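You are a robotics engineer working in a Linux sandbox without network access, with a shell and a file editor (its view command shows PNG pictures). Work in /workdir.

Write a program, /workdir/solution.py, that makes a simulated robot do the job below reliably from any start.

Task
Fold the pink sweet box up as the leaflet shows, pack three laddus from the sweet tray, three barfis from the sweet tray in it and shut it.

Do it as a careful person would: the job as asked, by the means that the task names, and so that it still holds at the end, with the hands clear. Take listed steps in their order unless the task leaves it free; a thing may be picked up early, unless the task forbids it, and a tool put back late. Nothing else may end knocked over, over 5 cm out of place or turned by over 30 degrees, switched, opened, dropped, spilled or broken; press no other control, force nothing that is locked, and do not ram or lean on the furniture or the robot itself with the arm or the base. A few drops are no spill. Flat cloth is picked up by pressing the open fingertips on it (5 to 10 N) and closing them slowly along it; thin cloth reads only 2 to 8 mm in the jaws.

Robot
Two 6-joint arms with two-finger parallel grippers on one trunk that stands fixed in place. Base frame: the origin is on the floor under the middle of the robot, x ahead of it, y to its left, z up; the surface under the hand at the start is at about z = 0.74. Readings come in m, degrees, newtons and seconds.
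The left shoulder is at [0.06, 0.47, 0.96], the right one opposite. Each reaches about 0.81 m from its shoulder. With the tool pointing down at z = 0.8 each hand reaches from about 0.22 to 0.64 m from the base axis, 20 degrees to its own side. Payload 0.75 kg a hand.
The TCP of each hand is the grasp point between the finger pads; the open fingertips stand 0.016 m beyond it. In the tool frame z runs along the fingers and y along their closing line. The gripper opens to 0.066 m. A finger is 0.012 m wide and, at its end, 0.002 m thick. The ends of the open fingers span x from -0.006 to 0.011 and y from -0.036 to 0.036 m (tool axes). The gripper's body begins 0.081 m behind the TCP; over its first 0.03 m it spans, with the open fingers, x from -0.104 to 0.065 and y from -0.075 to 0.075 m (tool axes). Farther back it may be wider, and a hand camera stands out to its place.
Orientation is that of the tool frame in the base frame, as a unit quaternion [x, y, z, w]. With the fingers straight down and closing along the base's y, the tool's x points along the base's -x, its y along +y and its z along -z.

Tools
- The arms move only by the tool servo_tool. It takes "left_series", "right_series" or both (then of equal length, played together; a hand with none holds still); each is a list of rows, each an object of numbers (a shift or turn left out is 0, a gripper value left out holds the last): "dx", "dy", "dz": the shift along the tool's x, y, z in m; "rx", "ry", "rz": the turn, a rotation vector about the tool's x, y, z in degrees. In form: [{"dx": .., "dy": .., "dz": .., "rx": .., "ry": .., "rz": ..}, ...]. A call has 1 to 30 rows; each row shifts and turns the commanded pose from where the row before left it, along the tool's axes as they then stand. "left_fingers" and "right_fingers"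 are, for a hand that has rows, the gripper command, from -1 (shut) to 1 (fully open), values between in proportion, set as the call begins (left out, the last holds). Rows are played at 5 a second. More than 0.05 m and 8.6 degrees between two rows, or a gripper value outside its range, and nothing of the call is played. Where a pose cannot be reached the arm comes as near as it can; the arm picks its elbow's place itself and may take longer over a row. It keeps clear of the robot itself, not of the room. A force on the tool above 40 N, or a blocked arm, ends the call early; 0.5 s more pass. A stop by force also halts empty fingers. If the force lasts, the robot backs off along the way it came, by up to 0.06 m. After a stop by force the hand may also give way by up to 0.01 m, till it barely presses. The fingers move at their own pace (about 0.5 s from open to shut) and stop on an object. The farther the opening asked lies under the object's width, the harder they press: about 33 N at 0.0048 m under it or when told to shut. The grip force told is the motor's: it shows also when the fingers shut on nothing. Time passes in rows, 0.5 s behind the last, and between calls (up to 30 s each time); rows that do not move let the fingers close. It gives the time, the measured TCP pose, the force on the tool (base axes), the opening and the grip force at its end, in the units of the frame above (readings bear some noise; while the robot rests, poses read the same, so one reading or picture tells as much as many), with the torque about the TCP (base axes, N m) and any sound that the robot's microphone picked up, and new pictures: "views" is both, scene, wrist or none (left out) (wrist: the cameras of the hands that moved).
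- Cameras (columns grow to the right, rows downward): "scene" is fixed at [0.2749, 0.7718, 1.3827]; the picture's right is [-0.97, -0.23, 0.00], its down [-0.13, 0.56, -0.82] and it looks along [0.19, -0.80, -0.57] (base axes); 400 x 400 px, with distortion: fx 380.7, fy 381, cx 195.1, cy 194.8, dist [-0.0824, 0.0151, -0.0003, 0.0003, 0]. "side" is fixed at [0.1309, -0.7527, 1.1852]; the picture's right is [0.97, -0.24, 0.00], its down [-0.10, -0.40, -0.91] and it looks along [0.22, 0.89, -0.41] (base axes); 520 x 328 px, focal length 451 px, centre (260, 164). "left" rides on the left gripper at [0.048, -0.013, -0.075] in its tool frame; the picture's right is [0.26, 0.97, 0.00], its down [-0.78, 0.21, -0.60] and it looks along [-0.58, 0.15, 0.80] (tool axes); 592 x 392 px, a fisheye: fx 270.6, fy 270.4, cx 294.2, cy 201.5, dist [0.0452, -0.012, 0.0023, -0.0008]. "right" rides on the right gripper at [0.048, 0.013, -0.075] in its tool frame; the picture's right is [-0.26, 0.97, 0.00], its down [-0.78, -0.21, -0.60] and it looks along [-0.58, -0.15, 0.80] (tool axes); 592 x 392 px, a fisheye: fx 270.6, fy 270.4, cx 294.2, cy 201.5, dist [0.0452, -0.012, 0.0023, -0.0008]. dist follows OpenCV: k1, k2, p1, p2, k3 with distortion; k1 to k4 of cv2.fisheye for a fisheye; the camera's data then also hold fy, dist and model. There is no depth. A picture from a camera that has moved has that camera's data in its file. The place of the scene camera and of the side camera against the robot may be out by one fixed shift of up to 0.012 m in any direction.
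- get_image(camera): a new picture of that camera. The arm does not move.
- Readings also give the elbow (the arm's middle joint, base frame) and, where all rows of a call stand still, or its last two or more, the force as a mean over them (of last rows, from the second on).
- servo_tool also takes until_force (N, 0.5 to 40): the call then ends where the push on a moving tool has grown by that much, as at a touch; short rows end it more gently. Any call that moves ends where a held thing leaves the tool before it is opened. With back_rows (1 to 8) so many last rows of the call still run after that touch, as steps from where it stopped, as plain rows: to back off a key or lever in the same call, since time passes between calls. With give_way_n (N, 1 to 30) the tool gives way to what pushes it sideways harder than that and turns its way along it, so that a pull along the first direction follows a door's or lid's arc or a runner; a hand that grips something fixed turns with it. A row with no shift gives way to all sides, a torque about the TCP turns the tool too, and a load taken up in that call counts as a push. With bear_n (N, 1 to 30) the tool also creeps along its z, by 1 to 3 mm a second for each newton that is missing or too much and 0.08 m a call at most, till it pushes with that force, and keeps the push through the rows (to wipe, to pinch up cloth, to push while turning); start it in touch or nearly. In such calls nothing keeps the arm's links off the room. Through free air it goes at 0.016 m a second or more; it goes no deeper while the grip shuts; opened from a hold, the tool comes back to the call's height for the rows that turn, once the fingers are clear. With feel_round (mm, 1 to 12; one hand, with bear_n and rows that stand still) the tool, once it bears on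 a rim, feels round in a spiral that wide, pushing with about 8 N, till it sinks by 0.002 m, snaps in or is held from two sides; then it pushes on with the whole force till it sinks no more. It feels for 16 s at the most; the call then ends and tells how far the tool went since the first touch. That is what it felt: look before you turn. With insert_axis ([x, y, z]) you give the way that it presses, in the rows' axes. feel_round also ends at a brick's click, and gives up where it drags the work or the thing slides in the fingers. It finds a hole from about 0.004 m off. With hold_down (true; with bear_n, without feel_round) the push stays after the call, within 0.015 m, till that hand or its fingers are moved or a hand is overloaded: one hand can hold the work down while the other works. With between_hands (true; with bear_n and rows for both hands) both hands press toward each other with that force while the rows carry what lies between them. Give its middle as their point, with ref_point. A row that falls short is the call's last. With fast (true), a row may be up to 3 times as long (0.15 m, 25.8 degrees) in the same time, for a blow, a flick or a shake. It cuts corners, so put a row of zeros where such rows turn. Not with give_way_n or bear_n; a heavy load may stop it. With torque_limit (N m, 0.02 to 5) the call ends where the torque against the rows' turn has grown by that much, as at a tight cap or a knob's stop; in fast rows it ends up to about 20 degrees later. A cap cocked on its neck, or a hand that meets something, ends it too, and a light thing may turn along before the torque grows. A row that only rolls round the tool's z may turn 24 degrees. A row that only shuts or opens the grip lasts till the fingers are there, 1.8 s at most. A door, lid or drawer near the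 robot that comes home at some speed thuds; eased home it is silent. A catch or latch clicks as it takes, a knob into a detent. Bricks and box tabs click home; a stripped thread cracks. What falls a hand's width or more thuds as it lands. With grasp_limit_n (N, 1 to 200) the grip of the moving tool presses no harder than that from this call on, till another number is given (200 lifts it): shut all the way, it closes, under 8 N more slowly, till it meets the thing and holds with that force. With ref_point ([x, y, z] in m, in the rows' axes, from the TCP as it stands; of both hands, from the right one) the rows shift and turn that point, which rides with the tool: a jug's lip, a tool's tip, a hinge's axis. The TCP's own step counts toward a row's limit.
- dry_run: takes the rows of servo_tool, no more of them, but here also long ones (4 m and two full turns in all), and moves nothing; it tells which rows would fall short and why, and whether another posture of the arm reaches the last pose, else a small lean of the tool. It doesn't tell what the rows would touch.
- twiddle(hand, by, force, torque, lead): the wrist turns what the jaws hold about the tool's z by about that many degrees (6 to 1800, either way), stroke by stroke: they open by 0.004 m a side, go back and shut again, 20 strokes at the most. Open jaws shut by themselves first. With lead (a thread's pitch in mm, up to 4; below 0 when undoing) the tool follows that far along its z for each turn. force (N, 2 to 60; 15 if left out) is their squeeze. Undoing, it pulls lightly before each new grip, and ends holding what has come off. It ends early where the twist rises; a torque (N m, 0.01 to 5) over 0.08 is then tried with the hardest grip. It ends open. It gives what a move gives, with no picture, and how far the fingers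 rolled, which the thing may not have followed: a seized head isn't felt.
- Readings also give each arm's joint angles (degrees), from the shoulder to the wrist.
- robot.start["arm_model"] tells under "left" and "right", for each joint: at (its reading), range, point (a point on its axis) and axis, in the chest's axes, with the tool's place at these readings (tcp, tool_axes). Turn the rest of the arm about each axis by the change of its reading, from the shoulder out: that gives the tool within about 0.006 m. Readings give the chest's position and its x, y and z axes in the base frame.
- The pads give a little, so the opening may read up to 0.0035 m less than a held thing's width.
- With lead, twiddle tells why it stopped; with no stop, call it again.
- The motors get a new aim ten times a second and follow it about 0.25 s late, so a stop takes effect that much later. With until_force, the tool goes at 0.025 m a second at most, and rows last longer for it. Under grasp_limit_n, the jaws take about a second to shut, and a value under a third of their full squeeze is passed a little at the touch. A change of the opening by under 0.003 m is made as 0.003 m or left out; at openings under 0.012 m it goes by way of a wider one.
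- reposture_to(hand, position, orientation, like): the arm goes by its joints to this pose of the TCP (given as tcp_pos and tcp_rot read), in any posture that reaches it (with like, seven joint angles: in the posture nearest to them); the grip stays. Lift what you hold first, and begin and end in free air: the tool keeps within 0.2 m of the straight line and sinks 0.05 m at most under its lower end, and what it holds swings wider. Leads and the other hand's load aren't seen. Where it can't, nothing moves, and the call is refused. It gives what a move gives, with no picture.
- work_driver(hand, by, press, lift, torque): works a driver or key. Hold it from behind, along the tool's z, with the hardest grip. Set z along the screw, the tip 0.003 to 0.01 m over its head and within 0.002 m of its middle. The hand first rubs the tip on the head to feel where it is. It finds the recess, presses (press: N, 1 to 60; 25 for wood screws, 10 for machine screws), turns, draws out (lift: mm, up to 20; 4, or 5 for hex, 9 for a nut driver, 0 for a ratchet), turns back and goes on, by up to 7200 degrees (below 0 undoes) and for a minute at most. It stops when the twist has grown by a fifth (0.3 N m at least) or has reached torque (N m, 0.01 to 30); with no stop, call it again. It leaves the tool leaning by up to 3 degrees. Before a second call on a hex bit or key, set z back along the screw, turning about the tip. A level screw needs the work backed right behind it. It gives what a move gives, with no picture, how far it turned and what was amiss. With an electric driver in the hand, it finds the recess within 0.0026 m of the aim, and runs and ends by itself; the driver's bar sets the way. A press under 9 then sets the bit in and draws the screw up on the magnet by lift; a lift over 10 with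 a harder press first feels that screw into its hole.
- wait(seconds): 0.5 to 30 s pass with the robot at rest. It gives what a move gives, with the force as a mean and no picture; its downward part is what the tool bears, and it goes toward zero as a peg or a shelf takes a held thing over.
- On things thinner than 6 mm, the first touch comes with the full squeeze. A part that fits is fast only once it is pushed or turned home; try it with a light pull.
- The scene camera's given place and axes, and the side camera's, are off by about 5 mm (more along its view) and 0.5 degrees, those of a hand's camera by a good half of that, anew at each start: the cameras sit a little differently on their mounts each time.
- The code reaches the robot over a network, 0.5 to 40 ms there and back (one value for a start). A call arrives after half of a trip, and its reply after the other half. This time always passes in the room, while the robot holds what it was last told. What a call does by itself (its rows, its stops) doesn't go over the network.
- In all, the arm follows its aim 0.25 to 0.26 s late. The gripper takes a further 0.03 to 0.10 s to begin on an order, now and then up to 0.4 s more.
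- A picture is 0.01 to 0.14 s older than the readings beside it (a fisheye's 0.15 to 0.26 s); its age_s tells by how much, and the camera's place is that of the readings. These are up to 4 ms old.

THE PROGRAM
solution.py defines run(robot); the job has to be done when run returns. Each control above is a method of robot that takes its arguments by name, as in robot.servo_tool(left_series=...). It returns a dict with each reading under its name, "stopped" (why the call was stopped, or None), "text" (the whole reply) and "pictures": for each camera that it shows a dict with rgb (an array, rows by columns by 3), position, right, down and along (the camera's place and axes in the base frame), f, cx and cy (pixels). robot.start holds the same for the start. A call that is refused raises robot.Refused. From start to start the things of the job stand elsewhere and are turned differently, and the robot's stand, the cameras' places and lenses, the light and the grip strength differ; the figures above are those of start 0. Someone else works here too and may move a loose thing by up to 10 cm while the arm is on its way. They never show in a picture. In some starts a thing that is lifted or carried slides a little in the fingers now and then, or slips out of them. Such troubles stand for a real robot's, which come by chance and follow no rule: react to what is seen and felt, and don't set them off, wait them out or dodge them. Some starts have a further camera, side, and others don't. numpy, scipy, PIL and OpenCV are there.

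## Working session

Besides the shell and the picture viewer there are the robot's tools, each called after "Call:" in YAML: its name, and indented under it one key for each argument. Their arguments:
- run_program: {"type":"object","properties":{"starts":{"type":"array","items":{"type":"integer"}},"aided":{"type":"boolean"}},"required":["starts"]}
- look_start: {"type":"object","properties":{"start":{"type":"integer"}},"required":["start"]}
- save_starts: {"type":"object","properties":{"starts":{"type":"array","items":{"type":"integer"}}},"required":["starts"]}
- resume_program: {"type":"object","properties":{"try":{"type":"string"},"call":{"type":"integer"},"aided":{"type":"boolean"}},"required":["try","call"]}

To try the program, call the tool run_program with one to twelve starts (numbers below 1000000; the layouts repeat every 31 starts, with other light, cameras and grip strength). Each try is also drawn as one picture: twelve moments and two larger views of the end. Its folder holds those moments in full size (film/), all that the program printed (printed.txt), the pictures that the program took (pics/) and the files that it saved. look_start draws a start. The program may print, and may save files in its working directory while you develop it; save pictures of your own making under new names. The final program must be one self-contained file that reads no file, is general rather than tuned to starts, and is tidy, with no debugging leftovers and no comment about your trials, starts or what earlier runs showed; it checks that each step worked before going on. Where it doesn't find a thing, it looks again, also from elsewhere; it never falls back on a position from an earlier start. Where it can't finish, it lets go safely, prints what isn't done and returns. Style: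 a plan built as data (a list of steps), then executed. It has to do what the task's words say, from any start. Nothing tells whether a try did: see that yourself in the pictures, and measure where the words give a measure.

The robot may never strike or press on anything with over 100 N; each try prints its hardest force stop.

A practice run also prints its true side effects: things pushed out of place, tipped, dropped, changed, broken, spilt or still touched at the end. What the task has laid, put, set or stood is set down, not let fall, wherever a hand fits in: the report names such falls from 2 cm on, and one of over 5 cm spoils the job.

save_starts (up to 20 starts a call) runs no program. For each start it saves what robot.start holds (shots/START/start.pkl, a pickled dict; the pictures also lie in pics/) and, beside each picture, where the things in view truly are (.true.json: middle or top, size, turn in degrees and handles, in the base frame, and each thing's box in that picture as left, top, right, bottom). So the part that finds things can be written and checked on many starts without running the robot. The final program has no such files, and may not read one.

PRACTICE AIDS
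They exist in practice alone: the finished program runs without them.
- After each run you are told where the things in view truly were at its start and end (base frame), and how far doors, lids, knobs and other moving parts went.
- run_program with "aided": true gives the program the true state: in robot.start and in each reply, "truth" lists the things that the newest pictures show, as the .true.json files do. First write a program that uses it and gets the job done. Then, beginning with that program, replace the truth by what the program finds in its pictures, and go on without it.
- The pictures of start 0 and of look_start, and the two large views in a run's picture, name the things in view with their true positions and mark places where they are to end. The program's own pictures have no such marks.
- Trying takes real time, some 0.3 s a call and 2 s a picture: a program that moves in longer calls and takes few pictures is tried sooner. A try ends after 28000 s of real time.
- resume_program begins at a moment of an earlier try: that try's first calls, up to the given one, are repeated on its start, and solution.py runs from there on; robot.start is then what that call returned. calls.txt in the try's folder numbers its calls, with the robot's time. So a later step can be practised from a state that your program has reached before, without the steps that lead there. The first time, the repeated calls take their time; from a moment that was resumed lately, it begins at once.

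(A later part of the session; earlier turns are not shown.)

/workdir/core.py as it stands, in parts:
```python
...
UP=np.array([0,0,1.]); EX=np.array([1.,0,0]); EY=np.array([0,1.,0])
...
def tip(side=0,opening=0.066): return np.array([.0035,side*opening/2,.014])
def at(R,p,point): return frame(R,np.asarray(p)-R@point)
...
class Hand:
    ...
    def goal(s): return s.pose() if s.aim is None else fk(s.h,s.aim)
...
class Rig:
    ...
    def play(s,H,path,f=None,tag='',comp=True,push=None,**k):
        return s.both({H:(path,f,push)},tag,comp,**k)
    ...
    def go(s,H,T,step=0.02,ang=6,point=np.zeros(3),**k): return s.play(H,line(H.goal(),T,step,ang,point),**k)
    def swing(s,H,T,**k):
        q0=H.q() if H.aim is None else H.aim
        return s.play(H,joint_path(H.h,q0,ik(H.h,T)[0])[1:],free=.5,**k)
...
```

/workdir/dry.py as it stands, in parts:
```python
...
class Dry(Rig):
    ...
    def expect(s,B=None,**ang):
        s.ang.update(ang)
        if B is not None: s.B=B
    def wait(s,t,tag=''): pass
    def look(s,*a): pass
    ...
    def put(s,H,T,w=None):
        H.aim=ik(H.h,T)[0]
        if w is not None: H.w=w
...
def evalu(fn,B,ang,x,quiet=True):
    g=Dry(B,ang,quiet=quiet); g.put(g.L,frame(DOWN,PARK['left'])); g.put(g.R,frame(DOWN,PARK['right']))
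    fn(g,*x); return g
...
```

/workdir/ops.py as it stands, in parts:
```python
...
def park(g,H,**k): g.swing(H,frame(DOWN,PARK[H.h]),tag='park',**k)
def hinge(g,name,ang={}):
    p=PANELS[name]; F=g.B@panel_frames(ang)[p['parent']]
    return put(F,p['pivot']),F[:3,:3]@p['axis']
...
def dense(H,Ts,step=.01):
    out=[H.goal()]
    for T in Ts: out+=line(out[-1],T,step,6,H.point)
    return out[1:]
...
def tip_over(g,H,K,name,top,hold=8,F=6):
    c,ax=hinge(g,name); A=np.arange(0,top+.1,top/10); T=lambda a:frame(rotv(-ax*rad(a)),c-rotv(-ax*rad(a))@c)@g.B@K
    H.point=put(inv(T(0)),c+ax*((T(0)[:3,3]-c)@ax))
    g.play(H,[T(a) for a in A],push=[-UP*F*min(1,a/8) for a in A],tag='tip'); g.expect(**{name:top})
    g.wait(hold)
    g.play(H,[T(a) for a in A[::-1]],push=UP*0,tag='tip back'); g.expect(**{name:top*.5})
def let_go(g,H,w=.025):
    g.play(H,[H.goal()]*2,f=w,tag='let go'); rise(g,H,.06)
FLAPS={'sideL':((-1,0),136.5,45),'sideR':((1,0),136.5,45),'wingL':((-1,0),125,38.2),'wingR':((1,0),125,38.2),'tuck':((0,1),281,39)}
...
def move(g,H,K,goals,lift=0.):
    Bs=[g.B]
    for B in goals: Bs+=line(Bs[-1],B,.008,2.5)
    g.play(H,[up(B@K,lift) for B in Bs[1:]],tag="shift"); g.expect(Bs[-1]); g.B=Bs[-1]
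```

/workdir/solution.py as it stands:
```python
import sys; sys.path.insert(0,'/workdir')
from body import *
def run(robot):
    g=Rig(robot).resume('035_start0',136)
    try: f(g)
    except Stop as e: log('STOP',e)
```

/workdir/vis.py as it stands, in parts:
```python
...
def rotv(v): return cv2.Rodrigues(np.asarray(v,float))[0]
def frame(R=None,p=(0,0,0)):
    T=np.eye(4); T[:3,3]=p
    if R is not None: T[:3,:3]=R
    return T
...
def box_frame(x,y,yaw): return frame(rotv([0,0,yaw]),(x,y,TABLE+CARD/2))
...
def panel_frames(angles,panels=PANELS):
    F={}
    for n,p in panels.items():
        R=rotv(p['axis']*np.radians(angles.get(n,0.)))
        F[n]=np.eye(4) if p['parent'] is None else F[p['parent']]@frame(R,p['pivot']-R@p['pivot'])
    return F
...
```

```bash
cd /workdir; cat kin.py vis.py cal1.py cal2.py
```

```text
from vis import *
JOINTS=[0,1,3,4,5,6]
LOW=np.radians([-175,-104,2,-175,5,-175]); HIGH=np.radians([175,70,178,175,126,175])
def rx(a): c,s=np.cos(a),np.sin(a); return np.array([[1,0,0],[0,c,-s],[0,s,c]])
def ry(a): c,s=np.cos(a),np.sin(a); return np.array([[c,0,s],[0,1,0],[-s,0,c]])
def rz(a): c,s=np.cos(a),np.sin(a); return np.array([[c,-s,0],[s,c,0],[0,0,1]])
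LINKS=np.array([[0,0,0],[.0595,0,.3],[0,0,.2],[0,0,.1],[0,0,.105],[0,0,.095]])
SHOULDER={'left':np.array([.06,.47,.96]),'right':np.array([.06,-.47,.96])}
SIGN={'left':np.array([-1,1,1,-1,1,-1.]),'right':np.ones(6)}
def joints(r,h): return np.radians(r[h+'_joint angles'])[JOINTS]*SIGN[h]
def fk(h,q,full=False):
    R=np.eye(3); p=SHOULDER[h]; ax=[]; pt=[]
    for i,f in enumerate((rz,ry,ry,rz,ry,rz)):
        ax.append(R[:,2 if f is rz else 1]); pt.append(p)
        R=R@f(q[i]); p=p+R@LINKS[i]
    T=frame(R,p)
    if not full: return T
    ax=np.array(ax); pt=np.array(pt)
    return T,np.r_[np.cross(ax,p-pt).T,ax.T],pt
UPPER=np.hypot(.0595,.3); BEND=np.arctan2(.0595,.3)
def ik(h,T,near=None,flip=None):
    """joint angles and how far inside its limits the arm is (radians; negative: out of reach)"""
    w=T[:3,3]-0.2*T[:3,2]-SHOULDER[h]
    q1=np.arctan2(w[1],w[0]); d=np.linalg.norm(w)
    c=(d*d-UPPER**2-0.09)/(0.6*UPPER); e=np.arccos(np.clip(c,-1,1))
    q2=np.arctan2(np.hypot(w[0],w[1]),w[2])-np.arctan2(.3*np.sin(e),UPPER+.3*np.cos(e))-BEND
    q3=e+BEND
    M=(rz(q1)@ry(q2+q3)).T@T[:3,:3]
    q5=np.arccos(np.clip(M[2,2],-1,1)); q4=np.arctan2(M[1,2],M[0,2]); q6=np.arctan2(M[2,1],-M[2,0])
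    q=np.array([q1,q2,q3,q4,q5,q6])
    return q,min((q-LOW).min(),(HIGH-q).min(),e-0.2 if c<1 else -0.2-(c-1)*5)
def gap(A,B): return np.r_[B[:3,3]-A[:3,3],cv2.Rodrigues(B[:3,:3]@A[:3,:3].T)[0].ravel()]
def tcp(r,h): return frame(Rot.from_quat(r[h+'_tcp_rot']).as_matrix(),r[h+'_tcp_pos'])
def rows_of(path):
    out=[]
    for A,B in zip(path,path[1:]):
        d=inv(A)@B; v=np.r_[d[:3,3],np.degrees(cv2.Rodrigues(d[:3,:3])[0].ravel())]
        out.append(dict(zip(('dx','dy','dz','rx','ry','rz'),map(float,v))))
    return out
def joint_path(h,q0,q1,step=0.035,ang=7.5):
    n=1
    while True:
        P=[fk(h,q0+(q1-q0)*i/n) for i in range(n+1)]
        g=np.array([gap(a,b) for a,b in zip(P,P[1:])])
        k=max(np.linalg.norm(g[:,:3],axis=1).max()/step,np.degrees(np.linalg.norm(g[:,3:],axis=1).max())/ang,np.degrees(np.abs(q1-q0).max())/n/12)
        if k<=1: return P
        n=int(np.ceil(n*k))
DOWN=np.diag([-1.,1,-1])
import cv2, numpy as np
from scipy.spatial.transform import Rotation as Rot
TABLE=0.74; CARD=0.0028
def rotv(v): return cv2.Rodrigues(np.asarray(v,float))[0]
def frame(R=None,p=(0,0,0)):
    T=np.eye(4); T[:3,3]=p
    if R is not None: T[:3,:3]=R
    return T
def inv(T): return frame(T[:3,:3].T,-T[:3,:3].T@T[:3,3])
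def put(T,P): return np.asarray(P,float)@T[:3,:3].T+T[:3,3]
def box_frame(x,y,yaw): return frame(rotv([0,0,yaw]),(x,y,TABLE+CARD/2))
def _panels():
    P={}
    def add(name,parent,pivot,axis,poly):
        poly=np.array(poly,float)/1000
        if cv2.contourArea(poly.astype(np.float32)*1000,True)<0: poly=poly[::-1]
        P[name]=dict(parent=parent,pivot=np.r_[pivot,0]/1000,axis=np.r_[axis,0.],poly=np.c_[poly,np.zeros(len(poly))])
    rect=lambda w,a,b:[(-w,a),(w,a),(w,b),(-w,b)]
    add('base',None,(0,0),(1,0),rect(91.5,-69,69))
    add('front','base',(0,-69),(-1,0),rect(91.5,-114,-69))
    add('top','front',(0,-114),(-1,0),rect(88,-120.8,-114))
    add('inner','top',(0,-120.8),(-1,0),rect(88,-165,-120.8))
    add('back','base',(0,69),(1,0),rect(91.5,69,114))
    add('lid','back',(0,114),(1,0),rect(86.8,114,242))
    add('tuck','lid',(0,242),(1,0),[(-82,242),(82,242),(72,281),(-72,281)])
    for n,s in(('L',-1),('R',1)):
        m=lambda pts:[(s*a,b) for a,b in pts]
        add('side'+n,'base',(s*91.5,0),(0,-s),m([(91.5,-65.7),(136.5,-65.7),(136.5,65.7),(91.5,65.7)]))
        add('fear'+n,'side'+n,(0,-65.7),(-1,0),m([(94.5,-65.7),(94.5,-126),(126,-126),(135,-109),(135,-65.7)]))
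        add('bear'+n,'side'+n,(0,65.7),(1,0),m([(94.5,65.7),(94.5,117),(126,117),(135,99),(135,65.7)]))
        add('wing'+n,'lid',(s*86.8,0),(0,-s),m([(86.8,119),(104,127),(117,143),(125,162),(125,222),(86.8,238)]))
    return P
PANELS=_panels()
def panel_frames(angles,panels=PANELS):
    F={}
    for n,p in panels.items():
        R=rotv(p['axis']*np.radians(angles.get(n,0.)))
        F[n]=np.eye(4) if p['parent'] is None else F[p['parent']]@frame(R,p['pivot']-R@p['pivot'])
    return F
def cam_frame(c):
    R=np.array([c['right'],c['down'],c['along']],float).T
    U,_,V=np.linalg.svd(R)
    return frame(U@V,c['position'])
def pixels(c,P):
    x,y,z=P[...,0],P[...,1],P[...,2]
    f=c['f']; fy=c.get('fy',f); k=c.get('dist')
    if c.get('model')=='fisheye':
        r=np.hypot(x,y)+1e-12; t=np.arctan2(r,z); t2=t*t
        g=t*(1+t2*(k[0]+t2*(k[1]+t2*(k[2]+t2*k[3]))))/r
        u,v=x*g,y*g
    else:
        z=np.maximum(z,1e-3); u,v=x/z,y/z
        if k is not None:
            r2=np.minimum(u*u+v*v,2); g=1+r2*(k[0]+r2*(k[1]+r2*k[4]))
            u,v=u*g+2*k[2]*u*v+k[3]*(r2+2*u*u), v*g+k[2]*(r2+2*v*v)+2*k[3]*u*v
    return np.stack([f*u+c['cx'],fy*v+c['cy']],-1)
def sample(im,uv):
    uv=uv.astype(np.float32)
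    return cv2.remap(im,uv[...,0],uv[...,1],cv2.INTER_LINEAR,borderMode=cv2.BORDER_CONSTANT)
def chroma(rgb):
    l=np.log(rgb.astype(np.float32)+6)
    return np.stack([l[...,0]-l[...,1],l[...,2]-l[...,1]],-1)
def hits(F,eye,P,margin=0.):
    """distance fraction at which each ray eye->P first meets each panel (inf if it misses)"""
    out=np.full((len(PANELS),len(P)),np.inf)
    for i,(n,p) in enumerate(PANELS.items()):
        Ti=inv(F[n]); e=put(Ti,eye); d=put(Ti,P)-e
        s=-e[2]/np.where(np.abs(d[:,2])<1e-9,1e-9,d[:,2])
        q=e[:2]+s[:,None]*d[:,:2]
        a=p['poly'][:,:2]; t=np.roll(a,-1,0)-a; nrm=np.c_[t[:,1],-t[:,0]]/np.linalg.norm(t,axis=1)[:,None]
        ok=((q@nrm.T-(a*nrm).sum(1))<margin).all(1)&(s>0)
        out[i,ok]=s[ok]
    return out
def _edges(step=0.005):
    rows=[]
    for i,(n,p) in enumerate(PANELS.items()):
        for k,(a,b) in enumerate(zip(p['poly'],np.roll(p['poly'],-1,0))):
            L=np.linalg.norm(b-a); t=(b-a)/L; m=int((L-0.004)/step)
            for s in (np.arange(m)+0.5)/max(m,1):
                rows.append(np.r_[a+t*(0.002+s*(L-0.004)),t,t[1],-t[0],0,i,k])
    return np.array(rows)
EDGES=_edges()
def edge_points(F,eye):
    """visible outline points of the box in its own frame: rows index, point, tangent, outward direction"""
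    Fs=np.array(list(F.values()))[EDGES[:,9].astype(int)]
    R=Fs[:,:3,:3]; mul=lambda v:np.einsum('nij,nj->ni',R,v)
    P=mul(EDGES[:,:3])+Fs[:,:3,3]; t=mul(EDGES[:,3:6]); o=mul(EDGES[:,6:9]); z=R[:,:,2]
    v=P-eye; d=np.linalg.norm(v,axis=1); v/=d[:,None]
    w=np.cross(v,t); w/=np.linalg.norm(w,axis=1)[:,None]+1e-9
    w*=np.sign((w*o).sum(1))[:,None]
    side=np.sign((w*z).sum(1))
    return P+z*side[:,None]*CARD/2,t,w,d,side
from vis import *
import cam,sys
from tr import *
def find_edges(c,T,F,reach,pink,both=False):
    """T: box -> camera. silhouette matches"""
    eye=inv(T)[:3,3]
    P,t,w,d,side=edge_points(F,eye)
    own=EDGES[:,9].astype(int); n=np.arange(len(P))
    H=hits(F,eye,P+w*0.002); H[own,n]=np.inf
    H2=hits(F,eye,P+w*0.005); H2[own,n]=np.inf
    keep=np.isinf(H.min(0))&np.isinf(H2.min(0))
    uv=pixels(c,put(T,P)); tt=pixels(c,put(T,P+t*0.001))-uv; ww=pixels(c,put(T,P+w*0.001))-uv
    nn=np.c_[tt[:,1],-tt[:,0]]; nn/=np.linalg.norm(nn,axis=1)[:,None]+1e-9; nn*=np.sign((nn*ww).sum(1))[:,None]
    h,wd=c['rgb'].shape[:2]
    keep&=(uv[:,0]>3)&(uv[:,0]<wd-4)&(uv[:,1]>3)&(uv[:,1]<h-4)
    idx=np.nonzero(keep)[0]; uv=uv[idx]; nn=nn[idx]
    s=np.arange(-reach-3,reach+3.01,0.5)
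    prof=sample(c['f32'],uv[:,None]+nn[:,None]*s[None,:,None])
    a,b=prof[:,:-12],prof[:,12:]
    pk=lambda x:np.exp(-((chroma(x)-pink)**2).sum(-1)/(2*0.10**2))*np.clip((x.sum(-1)-100)/60,0,1)
    dark=np.clip((b.sum(-1)-110)/40,0,1)
    g=np.linalg.norm(prof[:,7:-5]-prof[:,5:-7],axis=-1)
    sc=pk(a)*(1-pk(b))*dark*g*np.exp(-0.5*(s[6:-6]/(reach*0.8))**2)
    k=sc.argmax(1); m=np.arange(len(k))
    ok=(sc[m,k]>4)
    # subpixel: area of the inside colour
    A,B=a[m,k],b[m,k]; win=prof[m[:,None],k[:,None]+np.arange(13)]
    fr=((win-B[:,None])*(A-B)[:,None]).sum(-1)/(((A-B)**2).sum(-1)[:,None]+1e-6)
    off=s[k]+0.5*(np.clip(fr,0,1).sum(1)-0.5)
    return idx[ok],P[idx][ok],(uv+nn*off[:,None])[ok],nn[ok]
def fit_cam(c,T,angles={},reaches=(25,20,12,8,5,4,4)):
    c['f32']=c['rgb'].astype(np.float32); F=panel_frames(angles)
    g=np.array([(x,y,0) for x in np.linspace(-.08,.08,9) for y in np.linspace(-.1,.2,15)])
    col=sample(c['f32'],pixels(c,put(T,g))[None])[0]; ch=chroma(col)
    ok=(col.sum(1)>200)&(ch[:,0]>0.12)&(ch[:,1]>-0.12)
    pink=np.median(ch[ok],0)
    for reach in reaches:
        idx,P,uv,nn=find_edges(c,T,F,reach,pink)
        for it in range(4):
            Q=put(T,P); r=((pixels(c,Q)-uv)*nn).sum(1)
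            J=np.stack([((pixels(c,Q+1e-5*dq)-uv)*nn).sum(1)-r for dq in [np.cross(e,Q) for e in np.eye(3)]+list(np.eye(3))],1)/1e-5
            wt=1/(1+(r/max(reach/5,0.7))**2)
            A=J.T@(J*wt[:,None])+np.diag([1/0.05**2]*3+[1/0.02**2]*3)
            dx=-np.linalg.solve(A,J.T@(wt*r))
            T=frame(rotv(dx[:3]),dx[3:])@T
    return T,idx,r,uv,A
def draw(c,T,angles={},uv=None,k=2):
    im=cv2.resize(c['rgb'],None,fx=k,fy=k,interpolation=cv2.INTER_CUBIC); F=panel_frames(angles)
    for n,p in PANELS.items():
        a=p['poly']; pts=np.concatenate([np.linspace(u,v,10) for u,v in zip(a,np.roll(a,-1,0))])
        q=(pixels(c,put(T@F[n],pts))+0.5)*k-0.5
        cv2.polylines(im,[np.int32(q*16)],True,(0,255,255),1,cv2.LINE_AA,4)
    if uv is not None:
        for u in uv: cv2.circle(im,tuple(np.int32(((u+0.5)*k-0.5)*16)),20,(0,255,0),-1,cv2.LINE_AA,4)
    return im
def true_box(th):
    b=[e for e in th if e['name']=='pink sweet box'][0]
    return box_frame(b['centre'][0],b['centre'][1],np.radians(b['yaw']))
if __name__=='__main__':
  np.set_printoptions(suppress=True,precision=1,linewidth=200)
  import collections; acc=collections.defaultdict(list)
  for s in range(31):
    B=true_box(truth(s)); out=[]
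    for n in('left','scene'):
        c=cam.load(f'shots/{s}/pics/000_{n}.png'); C=cam_frame(c)
        T,idx,r,uv,A=fit_cam(c,inv(C)@B)
        Ct=B@inv(T); 
        out+=[n,len(r),'%.2f'%np.median(np.abs(r)),(Ct[:3,3]-C[:3,3])*1e3,Rot.from_matrix(Ct[:3,:3]@C[:3,:3].T).as_rotvec(degrees=True)]
        if s==0 and n=='left': cam.save('v/a.png',draw(c,T,uv=uv))
        if n=='left':
          d=np.linalg.norm(put(T,EDGES[idx,:3]),axis=1)
          for i,rr,dd in zip(idx,r,d):
            if abs(rr)<3: acc[tuple(EDGES[i,9:11].astype(int))].append(-rr*dd/c['f']*1e3)
    print(s,*out)
  names=list(PANELS)
  for k in sorted(acc): 
    a=PANELS[names[k[0]]]['poly']; print(names[k[0]],a[k[1],:2]*1e3,a[(k[1]+1)%len(a),:2]*1e3,len(acc[k]),'%.2f'%np.median(acc[k]))
from kin import *
from cal1 import fit_cam,draw
import pickle,sys
from scipy.optimize import least_squares
np.set_printoptions(suppress=True,precision=2,linewidth=200)
def grav(h,q):
    T,J,pt=fk(h,q,True); ax=J[3:].T
    ms=[(0.8,1,(pt[1]+pt[2])/2),(0.35,2,(pt[2]+pt[3])/2),(0.4,3,(pt[3]+pt[4])/2),(0.1,4,(pt[4]+pt[5])/2),(0.7,5,put(T,[-0.01,0,-0.11]))]
    return np.array([sum(m*np.cross(c-pt[j],[0,0,-9.81])@ax[j] for m,k,c in ms if k>=j) for j in range(6)])
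def getobs(d):
    B,r0,data=pickle.load(open(d+'/data.pkl','rb')); out=[]
    for h in SIGN:
        obs=[]; qprev=joints(r0,h)
        for e in data:
            if e['h']!=h: continue
            c=e['pic']; C=cam_frame(c); T,idx,r,uv,A=fit_cam(c,inv(C)@B,reaches=(40,30,25,20,12,8,5,4,4))
            q=ik(h,tcp(e['r'],h),joints(e['r'],h))[0]
            if len(r)>70 and np.median(np.abs(r))<0.4: obs.append(dict(q=q,T=T,A=A,M=inv(tcp(e['r'],h))@C,g=grav(h,q),dq=q-qprev,qc=ik(h,e['cmd'],q)[0]))
            qprev=q
        out.append((h,B,obs))
    return out
if __name__=='__main__':
  for d in sys.argv[1:]:
    res=getobs(d); pickle.dump(res,open(d+'/obs.pkl','wb'))
    for h,B,obs in res:
        M=obs[0]['M']; print(d,h,len(obs))
        def solve(feat):
            def f(x,show=False):
                Mx=M@frame(rotv(x[:3]),x[3:6]); Bx=B@frame(rotv([0,0,x[6]]),[x[7],x[8],0]); out=[]; raw=[]
                W=x[9:].reshape(-1,6)
                for o in obs:
                    q=o['q']+(W*np.array(feat(o))).sum(0)
                    Tp=inv(fk(h,q)@Mx)@Bx; D=Tp@inv(o['T']); e=np.r_[cv2.Rodrigues(D[:3,:3])[0].ravel(),D[:3,3]]
                    out.append(e*np.r_[[200]*3,[1000]*3])
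                    raw.append(gap(fk(h,q),Bx@inv(o['T'])@inv(Mx))*np.r_[[1e3]*3,[57.3]*3])
                if show: return np.array(raw)
                return np.r_[np.concatenate(out),x[:3]/0.005,x[3:6]/0.003,x[6]/0.005,x[7:9]/0.0005,x[9:]/0.1]
            n=len(feat(obs[0])); s=least_squares(f,np.zeros(9+6*n),loss='soft_l1')
            raw=f(s.x,True)
            print('  rms',raw.std(0),'mount',np.degrees(s.x[:3]),s.x[3:6]*1e3); print(np.degrees(s.x[9:].reshape(-1,6)))
        one=np.ones(6)
        solve(lambda o:[one])
        solve(lambda o:[one,o['g']])
        solve(lambda o:[one,o['g'],np.sign(o['dq']),np.tanh(o['g']/0.05)*[0,0,0,1,1,1]])
        print('lag'); E=np.degrees([o['q']-o['qc'] for o in obs]); S=np.sign([o['dq'] for o in obs]); G=np.array([o['g'] for o in obs])
        for j in range(6):
            X=np.c_[np.ones(len(E)),S[:,j],G[:,j]]; w=np.linalg.lstsq(X,E[:,j],rcond=None)[0]; print(j,w,(E[:,j]-X@w).std().round(2),end=' | ')
        print()
```

```bash
cd /workdir; cat dry.py d2.py d3.py; cat last lg tr.py mont.py zoom.py cam.py
```

```text
"""offline: runs ops kinematically and prints margins"""
import core,tr
from core import *
core.log=lambda *a:None
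def _box(x,y,z,d=.012):
    g=[np.linspace(a,b,max(2,int((b-a)/d)+1)) for a,b in(x,y,z)]; P=np.array(np.meshgrid(*g)).reshape(3,-1).T
    return P[np.any([(P[:,i]==g[i][0])|(P[:,i]==g[i][-1]) for i in range(3)],0)]
BODY=np.r_[_box((-.045,.03),(-.075,.075),(-.12,-.081)),_box((-.125,-.045),(-.025,.025),(-.15,-.087)),_box((.03,.065),(-.03,.03),(-.11,-.07)),_box((-.035,.035),(-.04,.04),(-.22,-.12))]
def fingers(w):
    h=np.arange(0,.096,.006); P=[]
    for sd in(-1,1):
        for y in(w/2+0*h,w/2+.003+np.minimum(h,.075)*.39):
            for k in(0,.5,1): P.append(np.c_[(-.0015-.40*h)*(1-k)+k*(.0085+.28*h),sd*y,.014-h])
    return np.concatenate(P),np.tile(h,12)
from scipy.spatial import cKDTree
def cloud(h,q,w):
    T,J,pt=fk(h,q,True); f,hh=fingers(w)
    arm=np.r_[np.linspace(pt[2],pt[4],12),np.linspace(pt[1],pt[2],8)]
    return put(T,BODY),put(T,f),hh,arm
def box_cloud(B,ang):
    F=panel_frames(ang); out=[]
    for n,p in PANELS.items():
        a=p['poly']; out+=[put(B@F[n],np.linspace(u,v,int(np.linalg.norm(u-v)/.006)+2)) for u,v in zip(a,np.roll(a,-1,0))]
    return np.concatenate(out)
def _fill(p):
    a=p['poly'][:,:2]; G=np.array(np.meshgrid(*[np.arange(lo,hi+1e-4,.004) for lo,hi in zip(a.min(0),a.max(0))])).reshape(2,-1).T
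    t=np.roll(a,-1,0)-a; n=np.c_[t[:,1],-t[:,0]]; G=G[((G@n.T-(a*n).sum(1))<1e-9).all(1)]; return np.c_[G,0*G[:,0]]
FILL={n:_fill(p) for n,p in PANELS.items()}
def box_fill(B,ang):
    F=panel_frames(ang); P=np.concatenate([put(B@F[n],FILL[n]) for n in PANELS]); return np.r_[P[P[:,2]>.75],[[0,0,0]]]
def plat(P): return np.linalg.norm(np.c_[np.maximum(P[:,0]-.18,0),np.maximum(np.abs(P[:,2]-.804)-.031,0)],axis=1).min()
def leaf(P,foot=.625): return ((foot-P[:,0])*.94+(P[:,2]-.74)*.34).min()
class Dry(Rig):
    def __init__(s,B,ang={},start=0,quiet=False):
        class Rb: pass
        rb=Rb(); rb.start=tr.start(start); Rig.__init__(s,rb); s.B=B; s.ang={n:0. for n in PANELS}; s.ang.update(ang); s.quiet=quiet; s.stat={}
        for H in(s.L,s.R): H.aim=H.q(); H.q=(lambda H=H:H.aim)
    def save(s): pass
    def expect(s,B=None,**ang):
        s.ang.update(ang)
        if B is not None: s.B=B
    def wait(s,t,tag=''): pass
    def look(s,*a): pass
    def settle(s,*a,**k): pass
    def both(s,moves,tag='',comp=True,**k):
        m={}; bc=box_cloud(s.B,s.ang); bx=cKDTree(bc); bx2=cKDTree(box_fill(s.B,s.ang)) if tag.startswith('pin') else None
        def low(k,v): m[k]=min(m.get(k,1e9),v)
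        for H,(path,f,push) in moves.items():
            if f is not None: H.w=f
        for i in range(max(len(v[0]) for v in moves.values())):
            for H,(path,f,push) in moves.items():
                q,mg=ik(H.h,path[min(i,len(path)-1)]); low('jump',30-np.degrees(np.abs(q-H.aim).max())); H.aim=q
                for j in(1,3,5): low('q%d'%(j+1),np.degrees(min(q[j]-LOW[j],HIGH[j]-q[j])))
                low('q5',np.degrees(min(q[4]-LOW[4],HIGH[4]-q[4]))); low('q3',np.degrees(q[2]-BEND-.2))
            C={H:cloud(H.h,H.aim,H.w) for H in(s.L,s.R)}
            A,Bc=C[s.L],C[s.R]; ta=cKDTree(np.r_[A[0],A[1]]); pb=np.r_[Bc[0],Bc[1]]
            low('arms',1e3*min(ta.query(pb)[0].min(),ta.query(Bc[3])[0].min()-.035,cKDTree(pb).query(A[3])[0].min()-.035,cKDTree(A[3]).query(Bc[3])[0].min()-.07))
            for H in moves:
                b,f,hh,arm=C[H]; low('plat',1e3*plat(np.r_[b,f])); low('table',1e3*(b[:,2].min()-TABLE)); low('box',1e3*bx.query(b)[0].min()); low('leaf',1e3*leaf(np.r_[b,f]))
                if tag.startswith('pin'): low('fing',4e3*bx2.query(f[hh>.005])[0].min())
        lim=dict(fing=14,jump=8,q2=2,q3=3,q4=8,q5=10,q6=8,arms=20,plat=12,table=25,box=15,leaf=12)
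        for k,v in m.items(): s.stat[k]=min(s.stat.get(k,1e9),v-lim[k])
        bad={k:round(v) for k,v in m.items() if v<lim[k]}
        if bad and not s.quiet: print('  ',''.join(H.h[0] for H in moves),tag,bad)
        return s.r
    def put(s,H,T,w=None):
        H.aim=ik(H.h,T)[0]
        if w is not None: H.w=w
    def score(s): return min(s.stat.items(),key=lambda kv:kv[1])

from ops import *
def evalu(fn,B,ang,x,quiet=True):
    g=Dry(B,ang,quiet=quiet); g.put(g.L,frame(DOWN,PARK['left'])); g.put(g.R,frame(DOWN,PARK['right']))
    fn(g,*x); return g
def search(name,fn,B,ang,spec,n=160,seed=0,cap=10):
    """spec: rows (preferred, low, high)"""
    rng=np.random.default_rng(seed); S=np.array(spec,float); x0,lo,hi=S.T; w=hi-lo+1e-9
    def cost(x):
        g=evalu(fn,B,ang,x); v=np.array(list(g.stat.values()))
        return (np.clip(cap-v,0,None)**2).sum()+30*(((x-x0)/w)**2).sum(),g
    x=x0.copy(); c,g=cost(x)
    for i in range(n):
        sg=.35*(1-i/n)+.04; y=np.round(np.clip(x+rng.normal(size=len(x))*w*sg*(rng.random(len(x))<.45),lo,hi))
        c2,g2=cost(y)
        if c2<c: x,c,g=y,c2,g2
    print(name,[int(v) for v in x],{k:round(v) for k,v in g.stat.items() if v<cap},flush=True); return x
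from dry import *
from body import *
A=dict(sideL=80,sideR=80,fearL=85,fearR=85,bearL=80,bearR=80)
evalu(f,SITE_B,A,[],quiet=False)
from dry import *
import sys
A=dict(sideL=89,sideR=89,fearL=90,fearR=90,bearL=81,bearR=81,front=90,top=90,inner=90)
def mk(h,name,top):
    def f(g,px,py,ps,plx,ply,along,spin,sl,ol,roll):
        H,O=(g.L,g.R) if h=='L' else (g.R,g.L)
        pin(g,O,(px,py),(ps,plx,ply)); flap(g,H,name,along,spin,sl,ol,top,roll/10)
    return f
def wing(tag,B,h,name,spin,A=A):
    s=FLAPS[name][0][0]
    search(tag+' '+h+name,mk(h,name,155),B,A,[(-s*45,-70,70),(185,160,210),(spin,spin-60,spin+60),(-s*26,-35,35),(0,-20,20),(185,172,205),(spin,spin,spin),(0,-8,8),(s*0+25,15,35),(6,3,7)],n=50)
k=sys.argv[1]
if k=='W':
    B=box_frame(.51,.10,rad(90)); wing(k,B,'L','wingR',90); wing(k,B,'R','wingL',90,dict(A,wingR=90))
if k=='C':
    B=box_frame(.272,.07,rad(-88)); wing(k,B,'L','wingL',-90); wing(k,B,'R','wingR',-90,dict(A,wingL=90))
if k=='T':
  for B in(box_frame(.33,.03,rad(-12)),box_frame(.31,.03,rad(-35))):
    for spin in(0,180):
      search('T%d'%spin,mk('L','tuck',160),B,dict(A,wingL=90,wingR=90),[(0,-25,25),(130,120,170),(spin,spin-60,spin+60),(0,-20,20),(-26,-38,-10),(0,-25,25),(spin,spin,spin),(0,-8,8),(25,10,35),(6,3,7)],n=40)
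#!/bin/bash
ls -d /workdir/runs/* | tail -1
#!/bin/bash
grep -v "pin over\|pin near\|pin press\| ease \| down \| press \| rise \| ear over\| park \| push \| behind \|edge at" $(/workdir/last)/log.txt | awk '/!! unreach/{n++; if(n>3)next} {print}' | sed 's/,74[12],/,/; s/ o0.0 2[0-9.]*//g' | cut -c1-${1:-150}
grep -h "out of reach" $(/workdir/last)/log.txt | cut -c1-220 | head -2
import json,pickle,glob,numpy as np
def truth(s):
  th={}
  for f in glob.glob(f'shots/{s}/pics/*.true.json'):
    for e in json.load(open(f))['things']:
      th[(e['name'],tuple(e.get('centre',e.get('top'))))]=e
  return list(th.values())
def start(s): return pickle.load(open(f'shots/{s}/start.pkl','rb'))
import sys,cv2,numpy as np
def mont(files,cols,out,w=592,rot=True):
    ims=[]
    for f in files:
        im=cv2.imread(f)
        if rot and ('_left' in f or '_right' in f): im=cv2.rotate(im,cv2.ROTATE_180)
        h=int(w*392/592)
        s=min(w/im.shape[1],h/im.shape[0]); im=cv2.resize(im,None,fx=s,fy=s,interpolation=cv2.INTER_AREA if s<1 else cv2.INTER_CUBIC)
        c=np.zeros((h,w,3),np.uint8); c[:im.shape[0],:im.shape[1]]=im[:h,:w]
        cv2.putText(c,f.split('/')[-1][:-4],(3,14),0,0.5,(0,255,255),1); ims.append(c)
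    while len(ims)%cols: ims.append(np.zeros_like(ims[0]))
    cv2.imwrite(out,np.vstack([np.hstack(ims[i:i+cols]) for i in range(0,len(ims),cols)]))
if __name__=='__main__': mont(sys.argv[3:],int(sys.argv[1]),'v/m.png',int(sys.argv[2]))
import sys,cv2,numpy as np
# zoom.py cols u v halfw halfh scale files
cols,u,v,a,b,k=map(int,sys.argv[1:7]); ims=[]
for f in sys.argv[7:]:
    im=cv2.imread(f)[v-b:v+b,u-a:u+a]; im=np.uint8(255*(im/255)**0.7)
    im=cv2.rotate(cv2.resize(im,None,fx=k,fy=k,interpolation=cv2.INTER_CUBIC),cv2.ROTATE_180); cv2.putText(im,f.split('/')[-1][:3],(3,14),0,0.5,(0,255,255),1); ims.append(im)
while len(ims)%cols: ims.append(ims[0]*0)
cv2.imwrite('v/m.png',np.vstack([np.hstack(ims[i:i+cols]) for i in range(0,len(ims),cols)]))
import json,cv2,numpy as np
def load(path):
    c=json.load(open(path[:-4]+'.json')); c['rgb']=cv2.imread(path)[:,:,::-1].copy(); return c
def project(c,P):
    P=np.asarray(P,float)-np.array(c['position'])
    x=P@np.array(c['right']); y=P@np.array(c['down']); z=P@np.array(c['along'])
    f=c['f']; fy=c.get('fy',f); k=c.get('dist')
    if c.get('model')=='fisheye':
        r=np.hypot(x,y)+1e-12; t=np.arctan2(r,z)
        td=t*(1+k[0]*t**2+k[1]*t**4+k[2]*t**6+k[3]*t**8)
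        u,v=x/r*td,y/r*td
    else:
        u,v=x/z,y/z
        if k is not None:
            r2=u*u+v*v; g=1+k[0]*r2+k[1]*r2*r2+k[4]*r2**3
            u,v=u*g+2*k[2]*u*v+k[3]*(r2+2*u*u), v*g+k[2]*(r2+2*v*v)+2*k[3]*u*v
    return np.stack([f*u+c['cx'],fy*v+c['cy']],-1)
def pinhole(c,target,fov=60,size=(1200,900),up=(0,0,1)):
    a=np.array(target,float)-np.array(c['position']); a/=np.linalg.norm(a)
    r=np.cross(a,up); r/=np.linalg.norm(r); d=np.cross(a,r)
    W,H=size; f=W/2/np.tan(np.radians(fov/2))
    u,v=np.meshgrid((np.arange(W)-W/2)/f,(np.arange(H)-H/2)/f)
    P=np.array(c['position'])+a+u[...,None]*r+v[...,None]*d
    m=project(c,P).astype(np.float32)
    return cv2.remap(c['rgb'],m[...,0],m[...,1],cv2.INTER_CUBIC)
def ortho(c,x0,x1,y0,y1,z,res=0.001):
    X,Y=np.meshgrid(np.arange(x1,x0,-res),np.arange(y1,y0,-res),indexing='ij')
    m=project(c,np.stack([X,Y,np.full_like(X,z)],-1)).astype(np.float32)
    return cv2.remap(c['rgb'],m[...,0],m[...,1],cv2.INTER_CUBIC)
def save(p,im): cv2.imwrite(p,im[:,:,::-1])
```

View /workdir/start0/pics/000_scene.png

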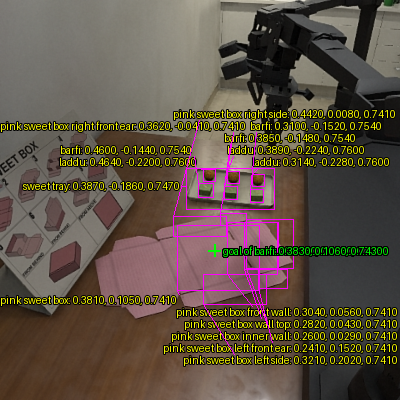

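```bash
cd /workdir
cat >> ops.py <<'E'
def pframe(g,name,**ang): return g.B@panel_frames({**g.ang,**ang})[name]
def inplane(F,d,flip):
    z=F[:3,:3]@[np.cos(rad(d)),np.sin(rad(d)),0]; y=F[:3,2]*flip
    return np.c_[np.cross(y,z),y,z]
def clasp(g,H,name,xy,d,flip,w=.04,back=.06,off=0,swing=True):
    """pinch the panel with the tips at its point xy, the fingers pointing along the direction d of the blank"""
    F=pframe(g,name); Rl=inplane(F,d,flip); p=put(F,[xy[0]*mm,xy[1]*mm,off*mm]); tp=H.point=tip(0,0)
    if swing: g.swing(H,at(Rl,p-Rl[:,2]*back,tp),f=w,tag='grip over')
    g.go(H,at(Rl,p,tp),step=.012,tag='grip down',free=.5)
    g.play(H,[H.goal()]*3,f=0,tag='grip')
    return inv(g.B)@H.goal()
def draw_back(g,H,d=.05,w=.04):
    g.play(H,[H.goal()]*2,f=w,push=UP*0,tag='let go')
    g.go(H,H.goal()@frame(None,[0,0,-d]),tag='draw back')
def about(c,ax,a): R=rotv(ax*rad(a)); return frame(R,c-R@c)
def bend(g,H,name,xy,d,flip,top=100,hold=5,back=.05):
    clasp(g,H,name,xy,d,flip,back=back,w=.035); c,ax=hinge(g,name,g.ang); T=H.goal(); a0=g.ang[name]
    for A in np.array_split(np.linspace(0,top-a0,21)[1:],2):
        g.play(H,[about(c,ax,a)@T for a in A],tag='bend'); g.expect(**{name:A[-1]})
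    g.wait(hold); rest=.62*(top-6)
    g.play(H,[about(c,ax,a-a0)@T for a in np.linspace(top,rest,7)[1:]],tag='bend back'); g.expect(**{name:rest})
    draw_back(g,H,back,.025)
def crease(g,H,name,along,d,flip,r=27,hold=8,w=.05,last=0):
    """one finger behind the lid, the other folds the flap down on it"""
    o,edge,depth=FLAPS[name]; o=np.r_[o,0.]; F=pframe(g,'lid'); Rl=inplane(F,d,flip); Z=F[:3,2]; O=F[:3,:3]@o
    c=put(F,(o*(edge-depth)+np.abs(o[[1,0,2]])*along)*mm)
    sk=np.abs(Rl[:,0]@O)*.005+.002
    def pose(a,w,off=0):
        u=O*np.cos(rad(a))+Z*np.sin(rad(a)); n=O*np.sin(rad(a))-Z*np.cos(rad(a))
        return at(Rl,c+u*r*mm+n*(CARD/2+off)+O*(sk-.002),tip(flip,w))
    a0=g.ang[name]; H.point=tip(flip,w)
    g.swing(H,pose(a0,w,.004)@frame(None,[0,0,-.04]),f=w,tag='crease over')
    g.go(H,pose(a0,w,.006),step=.012,tag='crease down',free=.5)
    g.play(H,dense(H,[pose(a,w) for a in np.linspace(a0,100,6)]),push=-O*5,tag='crease 100'); g.expect(**{name:100})
    for a in(120,140):
        wd=r*mm*np.sin(rad(a))+.006; H.point=tip(flip,wd)
        g.play(H,dense(H,[pose(a,wd)],.004),f=wd,push=-O*5*np.sin(rad(a)),tag='crease %d'%a)
    H.point=tip(flip,.006)
    g.play(H,dense(H,[pose(178,.006)]*3,.004),f=last,push=O*0,tag='crease flat'); g.expect(**{name:175})
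    if hold: g.wait(hold)
SITE_F=box_frame(.28,.08,rad(-90))
def back_wall(g,site=SITE_F,flip=1,d=90):
    L=g.L; K=clasp(g,L,'front',(0,-90),d,flip,off=3.4,w=.04)
    tip_over(g,L,K,'back',92); g.expect(back=54); L.point=tip(0,0); move(g,L,K,[site]); let_go(g,L,.035)
E
cat > d4.py <<'E'
from dry import *
import sys
A=dict(sideL=89,sideR=89,fearL=90,fearR=90,bearL=81,bearR=81,front=90,top=90,inner=90)
for flip in(1,-1):
  for d in(70,90,110):
    g=evalu(lambda g:back_wall(g,flip=flip,d=d),box_frame(.347,.115,rad(-25)),A,[]); print('back',flip,d,{k:round(v) for k,v in g.stat.items() if v<10})
A['back']=54
def t(name,fn,A=A):
    g=evalu(fn,SITE_F,A,[]); print(name,{k:round(v) for k,v in g.stat.items() if v<10})
for flip in(1,-1):
    t('hold R %d'%flip,lambda g:clasp(g,g.R,'lid',(66,192),195,flip))
    for d in(-30,-50): t('tuck bend %d %d'%(flip,d),lambda g:bend(g,g.L,'tuck',(-45,256),d,flip))
    for d in(-50,-65): t('tuck crease %d %d'%(flip,d),lambda g:crease(g,g.L,'tuck',-30,d,flip),dict(A,tuck=58))
    for d in(-15,-40): t('wingL bend %d %d'%(flip,d),lambda g:bend(g,g.L,'wingL',(-101,195),d,flip),dict(A,tuck=105))
    for d in(-10,-30): t('wingL crease %d %d'%(flip,d),lambda g:crease(g,g.L,'wingL',185,d,flip),dict(A,tuck=105,wingL=58))
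    for d in(-15,-40): t('wingR bend %d %d'%(flip,d),lambda g:bend(g,g.R,'wingR',(101,195),180-d,flip),dict(A,tuck=105))
    for d in(-10,-30): t('wingR crease %d %d'%(flip,d),lambda g:crease(g,g.R,'wingR',185,180-d,flip),dict(A,tuck=105,wingR=58))
E
OMP_NUM_THREADS=1 python3 d4.py
```

```text
back 1 70 {'jump': -11, 'q5': 3, 'plat': -12, 'box': -15}
back 1 90 {'jump': 8, 'plat': -12, 'box': -14}
back 1 110 {'q5': 3, 'plat': -12, 'box': -14}
back -1 70 {'jump': -333, 'q6': -12, 'q5': 2, 'plat': -12, 'box': -14}
back -1 90 {'jump': -336, 'q6': -13, 'plat': -12, 'box': -14}
back -1 110 {'jump': -336, 'q6': -13, 'q5': 3, 'plat': -12, 'box': -15}
hold R 1 {}
tuck bend 1 -30 {'jump': 9}
tuck bend 1 -50 {'jump': -14, 'q4': -11, 'q5': 1}
tuck crease 1 -50 {}
tuck crease 1 -65 {'jump': 10, 'q2': 1, 'q5': 0, 'q3': -14}
wingL bend 1 -15 {'jump': -282, 'q4': 4, 'q5': -8, 'table': -16}
wingL bend 1 -40 {'jump': -325, 'q6': -7}
wingL crease 1 -10 {'table': -36}
wingL crease 1 -30 {'table': 3}
wingR bend 1 -15 {'jump': -192, 'q5': -11}
wingR bend 1 -40 {'jump': 9}
wingR crease 1 -10 {}
wingR crease 1 -30 {}
hold R -1 {'table': -18, 'box': 9}
tuck bend -1 -30 {'jump': -328, 'q6': -12, 'box': 4}
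tuck bend -1 -50 {'jump': -310, 'q4': -12, 'q6': -11, 'q5': 0}
tuck crease -1 -50 {'box': 8}
tuck crease -1 -65 {'q2': 1, 'q5': 0, 'q3': -14}
wingL bend -1 -15 {'jump': -276, 'q4': 9, 'q6': 6, 'q5': -10}
wingL bend -1 -40 {'jump': 5}
wingL crease -1 -10 {}
wingL crease -1 -30 {}
wingR bend -1 -15 {'jump': -220, 'q5': -11, 'table': -16}
wingR bend -1 -40 {'jump': -327, 'q6': -12}
wingR crease -1 -10 {'table': -36}
wingR crease -1 -30 {'table': 3}
```

```bash
cd /workdir; sed -i 's/^SITE_F=.*/SITE_F=box_frame(.31,.08,rad(-90))/' ops.py
cat >> ops.py <<'E'
def lid_flaps(g,tuck=True):
    L,R=g.L,g.R
    clasp(g,R,'lid',(66,192),195,1)
    bend(g,L,'tuck',(-45,254),-30,1); g.look('scene')
    if tuck: crease(g,L,'tuck',-30,-45,1); draw_back(g,L,.07,.06); g.expect(tuck=105); g.look('scene')
    bend(g,L,'wingL',(-99,190),-42,-1); g.look('scene')
    crease(g,L,'wingL',180,-15,-1); draw_back(g,R,.06)
    bend(g,R,'wingR',(99,190),222,1); g.look('scene')
    crease(g,R,'wingR',180,195,1); draw_back(g,R,.07,.06); draw_back(g,L,.07,.06)
E
cat > body.py <<'E'
from ops import *
def f(g):
    L,R=g.L,g.R
    back_wall(g); park(g,L); g.look('scene'); g.look('side')
E
cat > d5.py <<'E'
from dry import *
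A=dict(sideL=89,sideR=89,fearL=90,fearR=90,bearL=81,bearR=81,front=90,top=90,inner=90)
evalu(back_wall,box_frame(.347,.115,rad(-25)),A,[],quiet=False)
evalu(lid_flaps,SITE_F,dict(A,back=54),[],quiet=False)
E
OMP_NUM_THREADS=1 python3 d5.py; sed -i "s/resume('035_start0',136)/resume('041_start0',156)/" solution.py
```

```text
   l tip back {'box': 1}
   r bend {'jump': 7, 'q2': 0, 'q3': -11}
   r bend back {'jump': 3}
```

Call:
resume_program:
  try: "041_start0"
  call: 156
  aided: true

```text
start 0: the program ran to its end; ended at 349 s after 12 calls; force stops 0; side effects: none; picture: runs/042_start0/film.png
truly, at the start (base frame, m): pink sweet box middle [0.381, 0.105, 0.741], turned -58.0 degrees; laddu middle [0.314, -0.228, 0.76], turned -97.0 degrees; pink sweet box inside top [0.383, 0.106, 0.743], turned -58.0 degrees; laddu middle [0.464, -0.22, 0.76], turned -177.0 degrees; laddu middle [0.389, -0.224, 0.76], turned -137.0 degrees; barfi middle [0.46, -0.144, 0.754], turned 89.0 degrees; barfi middle [0.385, -0.148, 0.754], turned 94.0 degrees; barfi middle [0.31, -0.152, 0.754], turned 99.0 degrees; sweet tray middle [0.387, -0.186, 0.747], turned 93.0 degrees; pink sweet box front wall middle [0.304, 0.056, 0.741], turned to -0.0 degrees (shut 90.0, open 0.0); pink sweet box wall top middle [0.282, 0.043, 0.741], turned to -0.0 degrees (shut 90.0, open 0.0); pink sweet box inner wall middle [0.26, 0.029, 0.741], turned to 0.0 degrees (shut 90.0, open 0.0); pink sweet box left front ear middle [0.241, 0.152, 0.741], turned to -0.0 degrees (shut 90.0, open 0.0); pink sweet box left side middle [0.321, 0.202, 0.741], turned to 0.0 degrees (shut 90.0, open 0.0); pink sweet box right front ear middle [0.362, -0.041, 0.741], turned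 to -0.0 degrees (shut 90.0, open 0.0); pink sweet box right side middle [0.442, 0.008, 0.741], turned to 0.0 degrees (shut 90.0, open 0.0)
truly, at the end (base frame, m): pink sweet box middle [0.315, 0.088, 0.741], turned -88.0 degrees; laddu middle [0.314, -0.228, 0.76], turned -97.0 degrees; pink sweet box inside top [0.316, 0.088, 0.743], turned -88.0 degrees; laddu middle [0.464, -0.22, 0.76], turned -177.0 degrees; laddu middle [0.389, -0.224, 0.76], turned -137.0 degrees; barfi middle [0.46, -0.144, 0.754], turned 89.0 degrees; barfi middle [0.385, -0.148, 0.754], turned 94.0 degrees; barfi middle [0.31, -0.152, 0.754], turned 99.0 degrees; sweet tray middle [0.387, -0.186, 0.747], turned 93.0 degrees; pink sweet box left lid wing middle [0.465, 0.197, 0.814], turned to 0.1 degrees (shut 90.0, open 0.0); pink sweet box left side middle [0.311, 0.179, 0.764], turned to 88.7 degrees (shut 90.0, open 0.0); pink sweet box left back ear middle [0.38, 0.157, 0.764], turned to 84.4 degrees (shut 90.0, open 0.0); pink sweet box left front ear middle [0.247, 0.149, 0.765], turned to 89.6 degrees (shut 90.0, open 0.0); pink sweet box right side middle [0.318, -0.004, 0.764], turned to 88.7 degrees (shut 90.0, open 0.0); pink sweet box right lid wing middle [0.472, -0.011, 0.814], turned to 0.1 degrees (shut 90.0, open 0.0); pink sweet box wall top middle [0.249, 0.085, 0.787], turned to 77.6 degrees (shut 90.0, open 0.0)
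truly, parts that move: pink sweet box front wall turns from 90 (shut) to 0 (open) degrees: -0 at the start, -0 to 90.5 on the way, 89.5 at the end; pink sweet box wall top turns from 90 (shut) to 0 (open) degrees: -0 at the start, -0 to 96.2 on the way, 77.6 at the end; pink sweet box inner wall turns from 90 (shut) to 0 (open) degrees: 0 at the start, 0 to 108.2 on the way, 101.2 at the end; pink sweet box left front ear turns from 90 (shut) to 0 (open) degrees: -0 at the start, -0 to 91.4 on the way, 89.6 at the end; pink sweet box left side turns from 90 (shut) to 0 (open) degrees: 0 at the start, 0 to 88.7 on the way, 88.7 at the end; pink sweet box right front ear turns from 90 (shut) to 0 (open) degrees: -0 at the start, -0 to 93.9 on the way, 89.6 at the end; pink sweet box right side turns from 90 (shut) to 0 (open) degrees: 0 at the start, 0 to 88.7 on the way, 88.7 at the end; pink sweet box back wall turns from 90 (shut) to 0 (open) degrees: 0 at the start, 0 to 87.4 on the way, 87.4 at the end
```

```bash
cd /workdir; ./lg 170
```

```text
resumed 156 314.3 314.4 [ 0.1 -0.1  0.2 -0.7  0.1 -0.4]
157 l grip over e0.5,1.2,3.1|0.4 F-4,3,0 o40.0 0.1 347,115,-25  
159 l grip e2.0,-0.2,1.2|0.2 F-0,0,7 o8.1 32.9 348,118,-25 inner=104 
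160 l tip e-0.1,-0.4,-0.8|0.7 F-4,3,7 o8.9 33.3 377,183,810,-25,tilt87 top=79 inner=102 front=90 back=87 {'heard': 'click, click'}
161 wait 8 378,183,811,-25,tilt87 back=87
162 l tip back e-1.1,-1.6,1.9|0.4 F-2,3,3 o8.5 32.7 343,118,-24 top=78 inner=103 front=90 bearR=84 
163 l shift e2.0,-1.4,2.2|0.7 F2,-4,2 o8.1 33.1 315,88,-88  
164 l let go e0.2,-0.5,1.2|0.3 F1,-2,-1 o35.2 0.0 315,88,-88 inner=101 
167    look scene 315,88,-88  | front=90 top=78 inner=101 back=87 sideL=89 fearL=90 bearL=84 sideR=89 fearR=90 bearR=84
168    look side 315,88,-88  | front=90 top=78 inner=101 back=87 sideL=89 fearL=90 bearL=84 sideR=89 fearR=90 bearR=84
```

```bash
cd /workdir
ls runs/042_start0/pics | tail -3; python3 mont.py 2 600 $(ls runs/042_start0/pics/*.png | tail -2); grep -h heard runs/041_start0/log.txt | cut -c1-200
```

```text
205_scene.png
206_side.json
206_side.png
```

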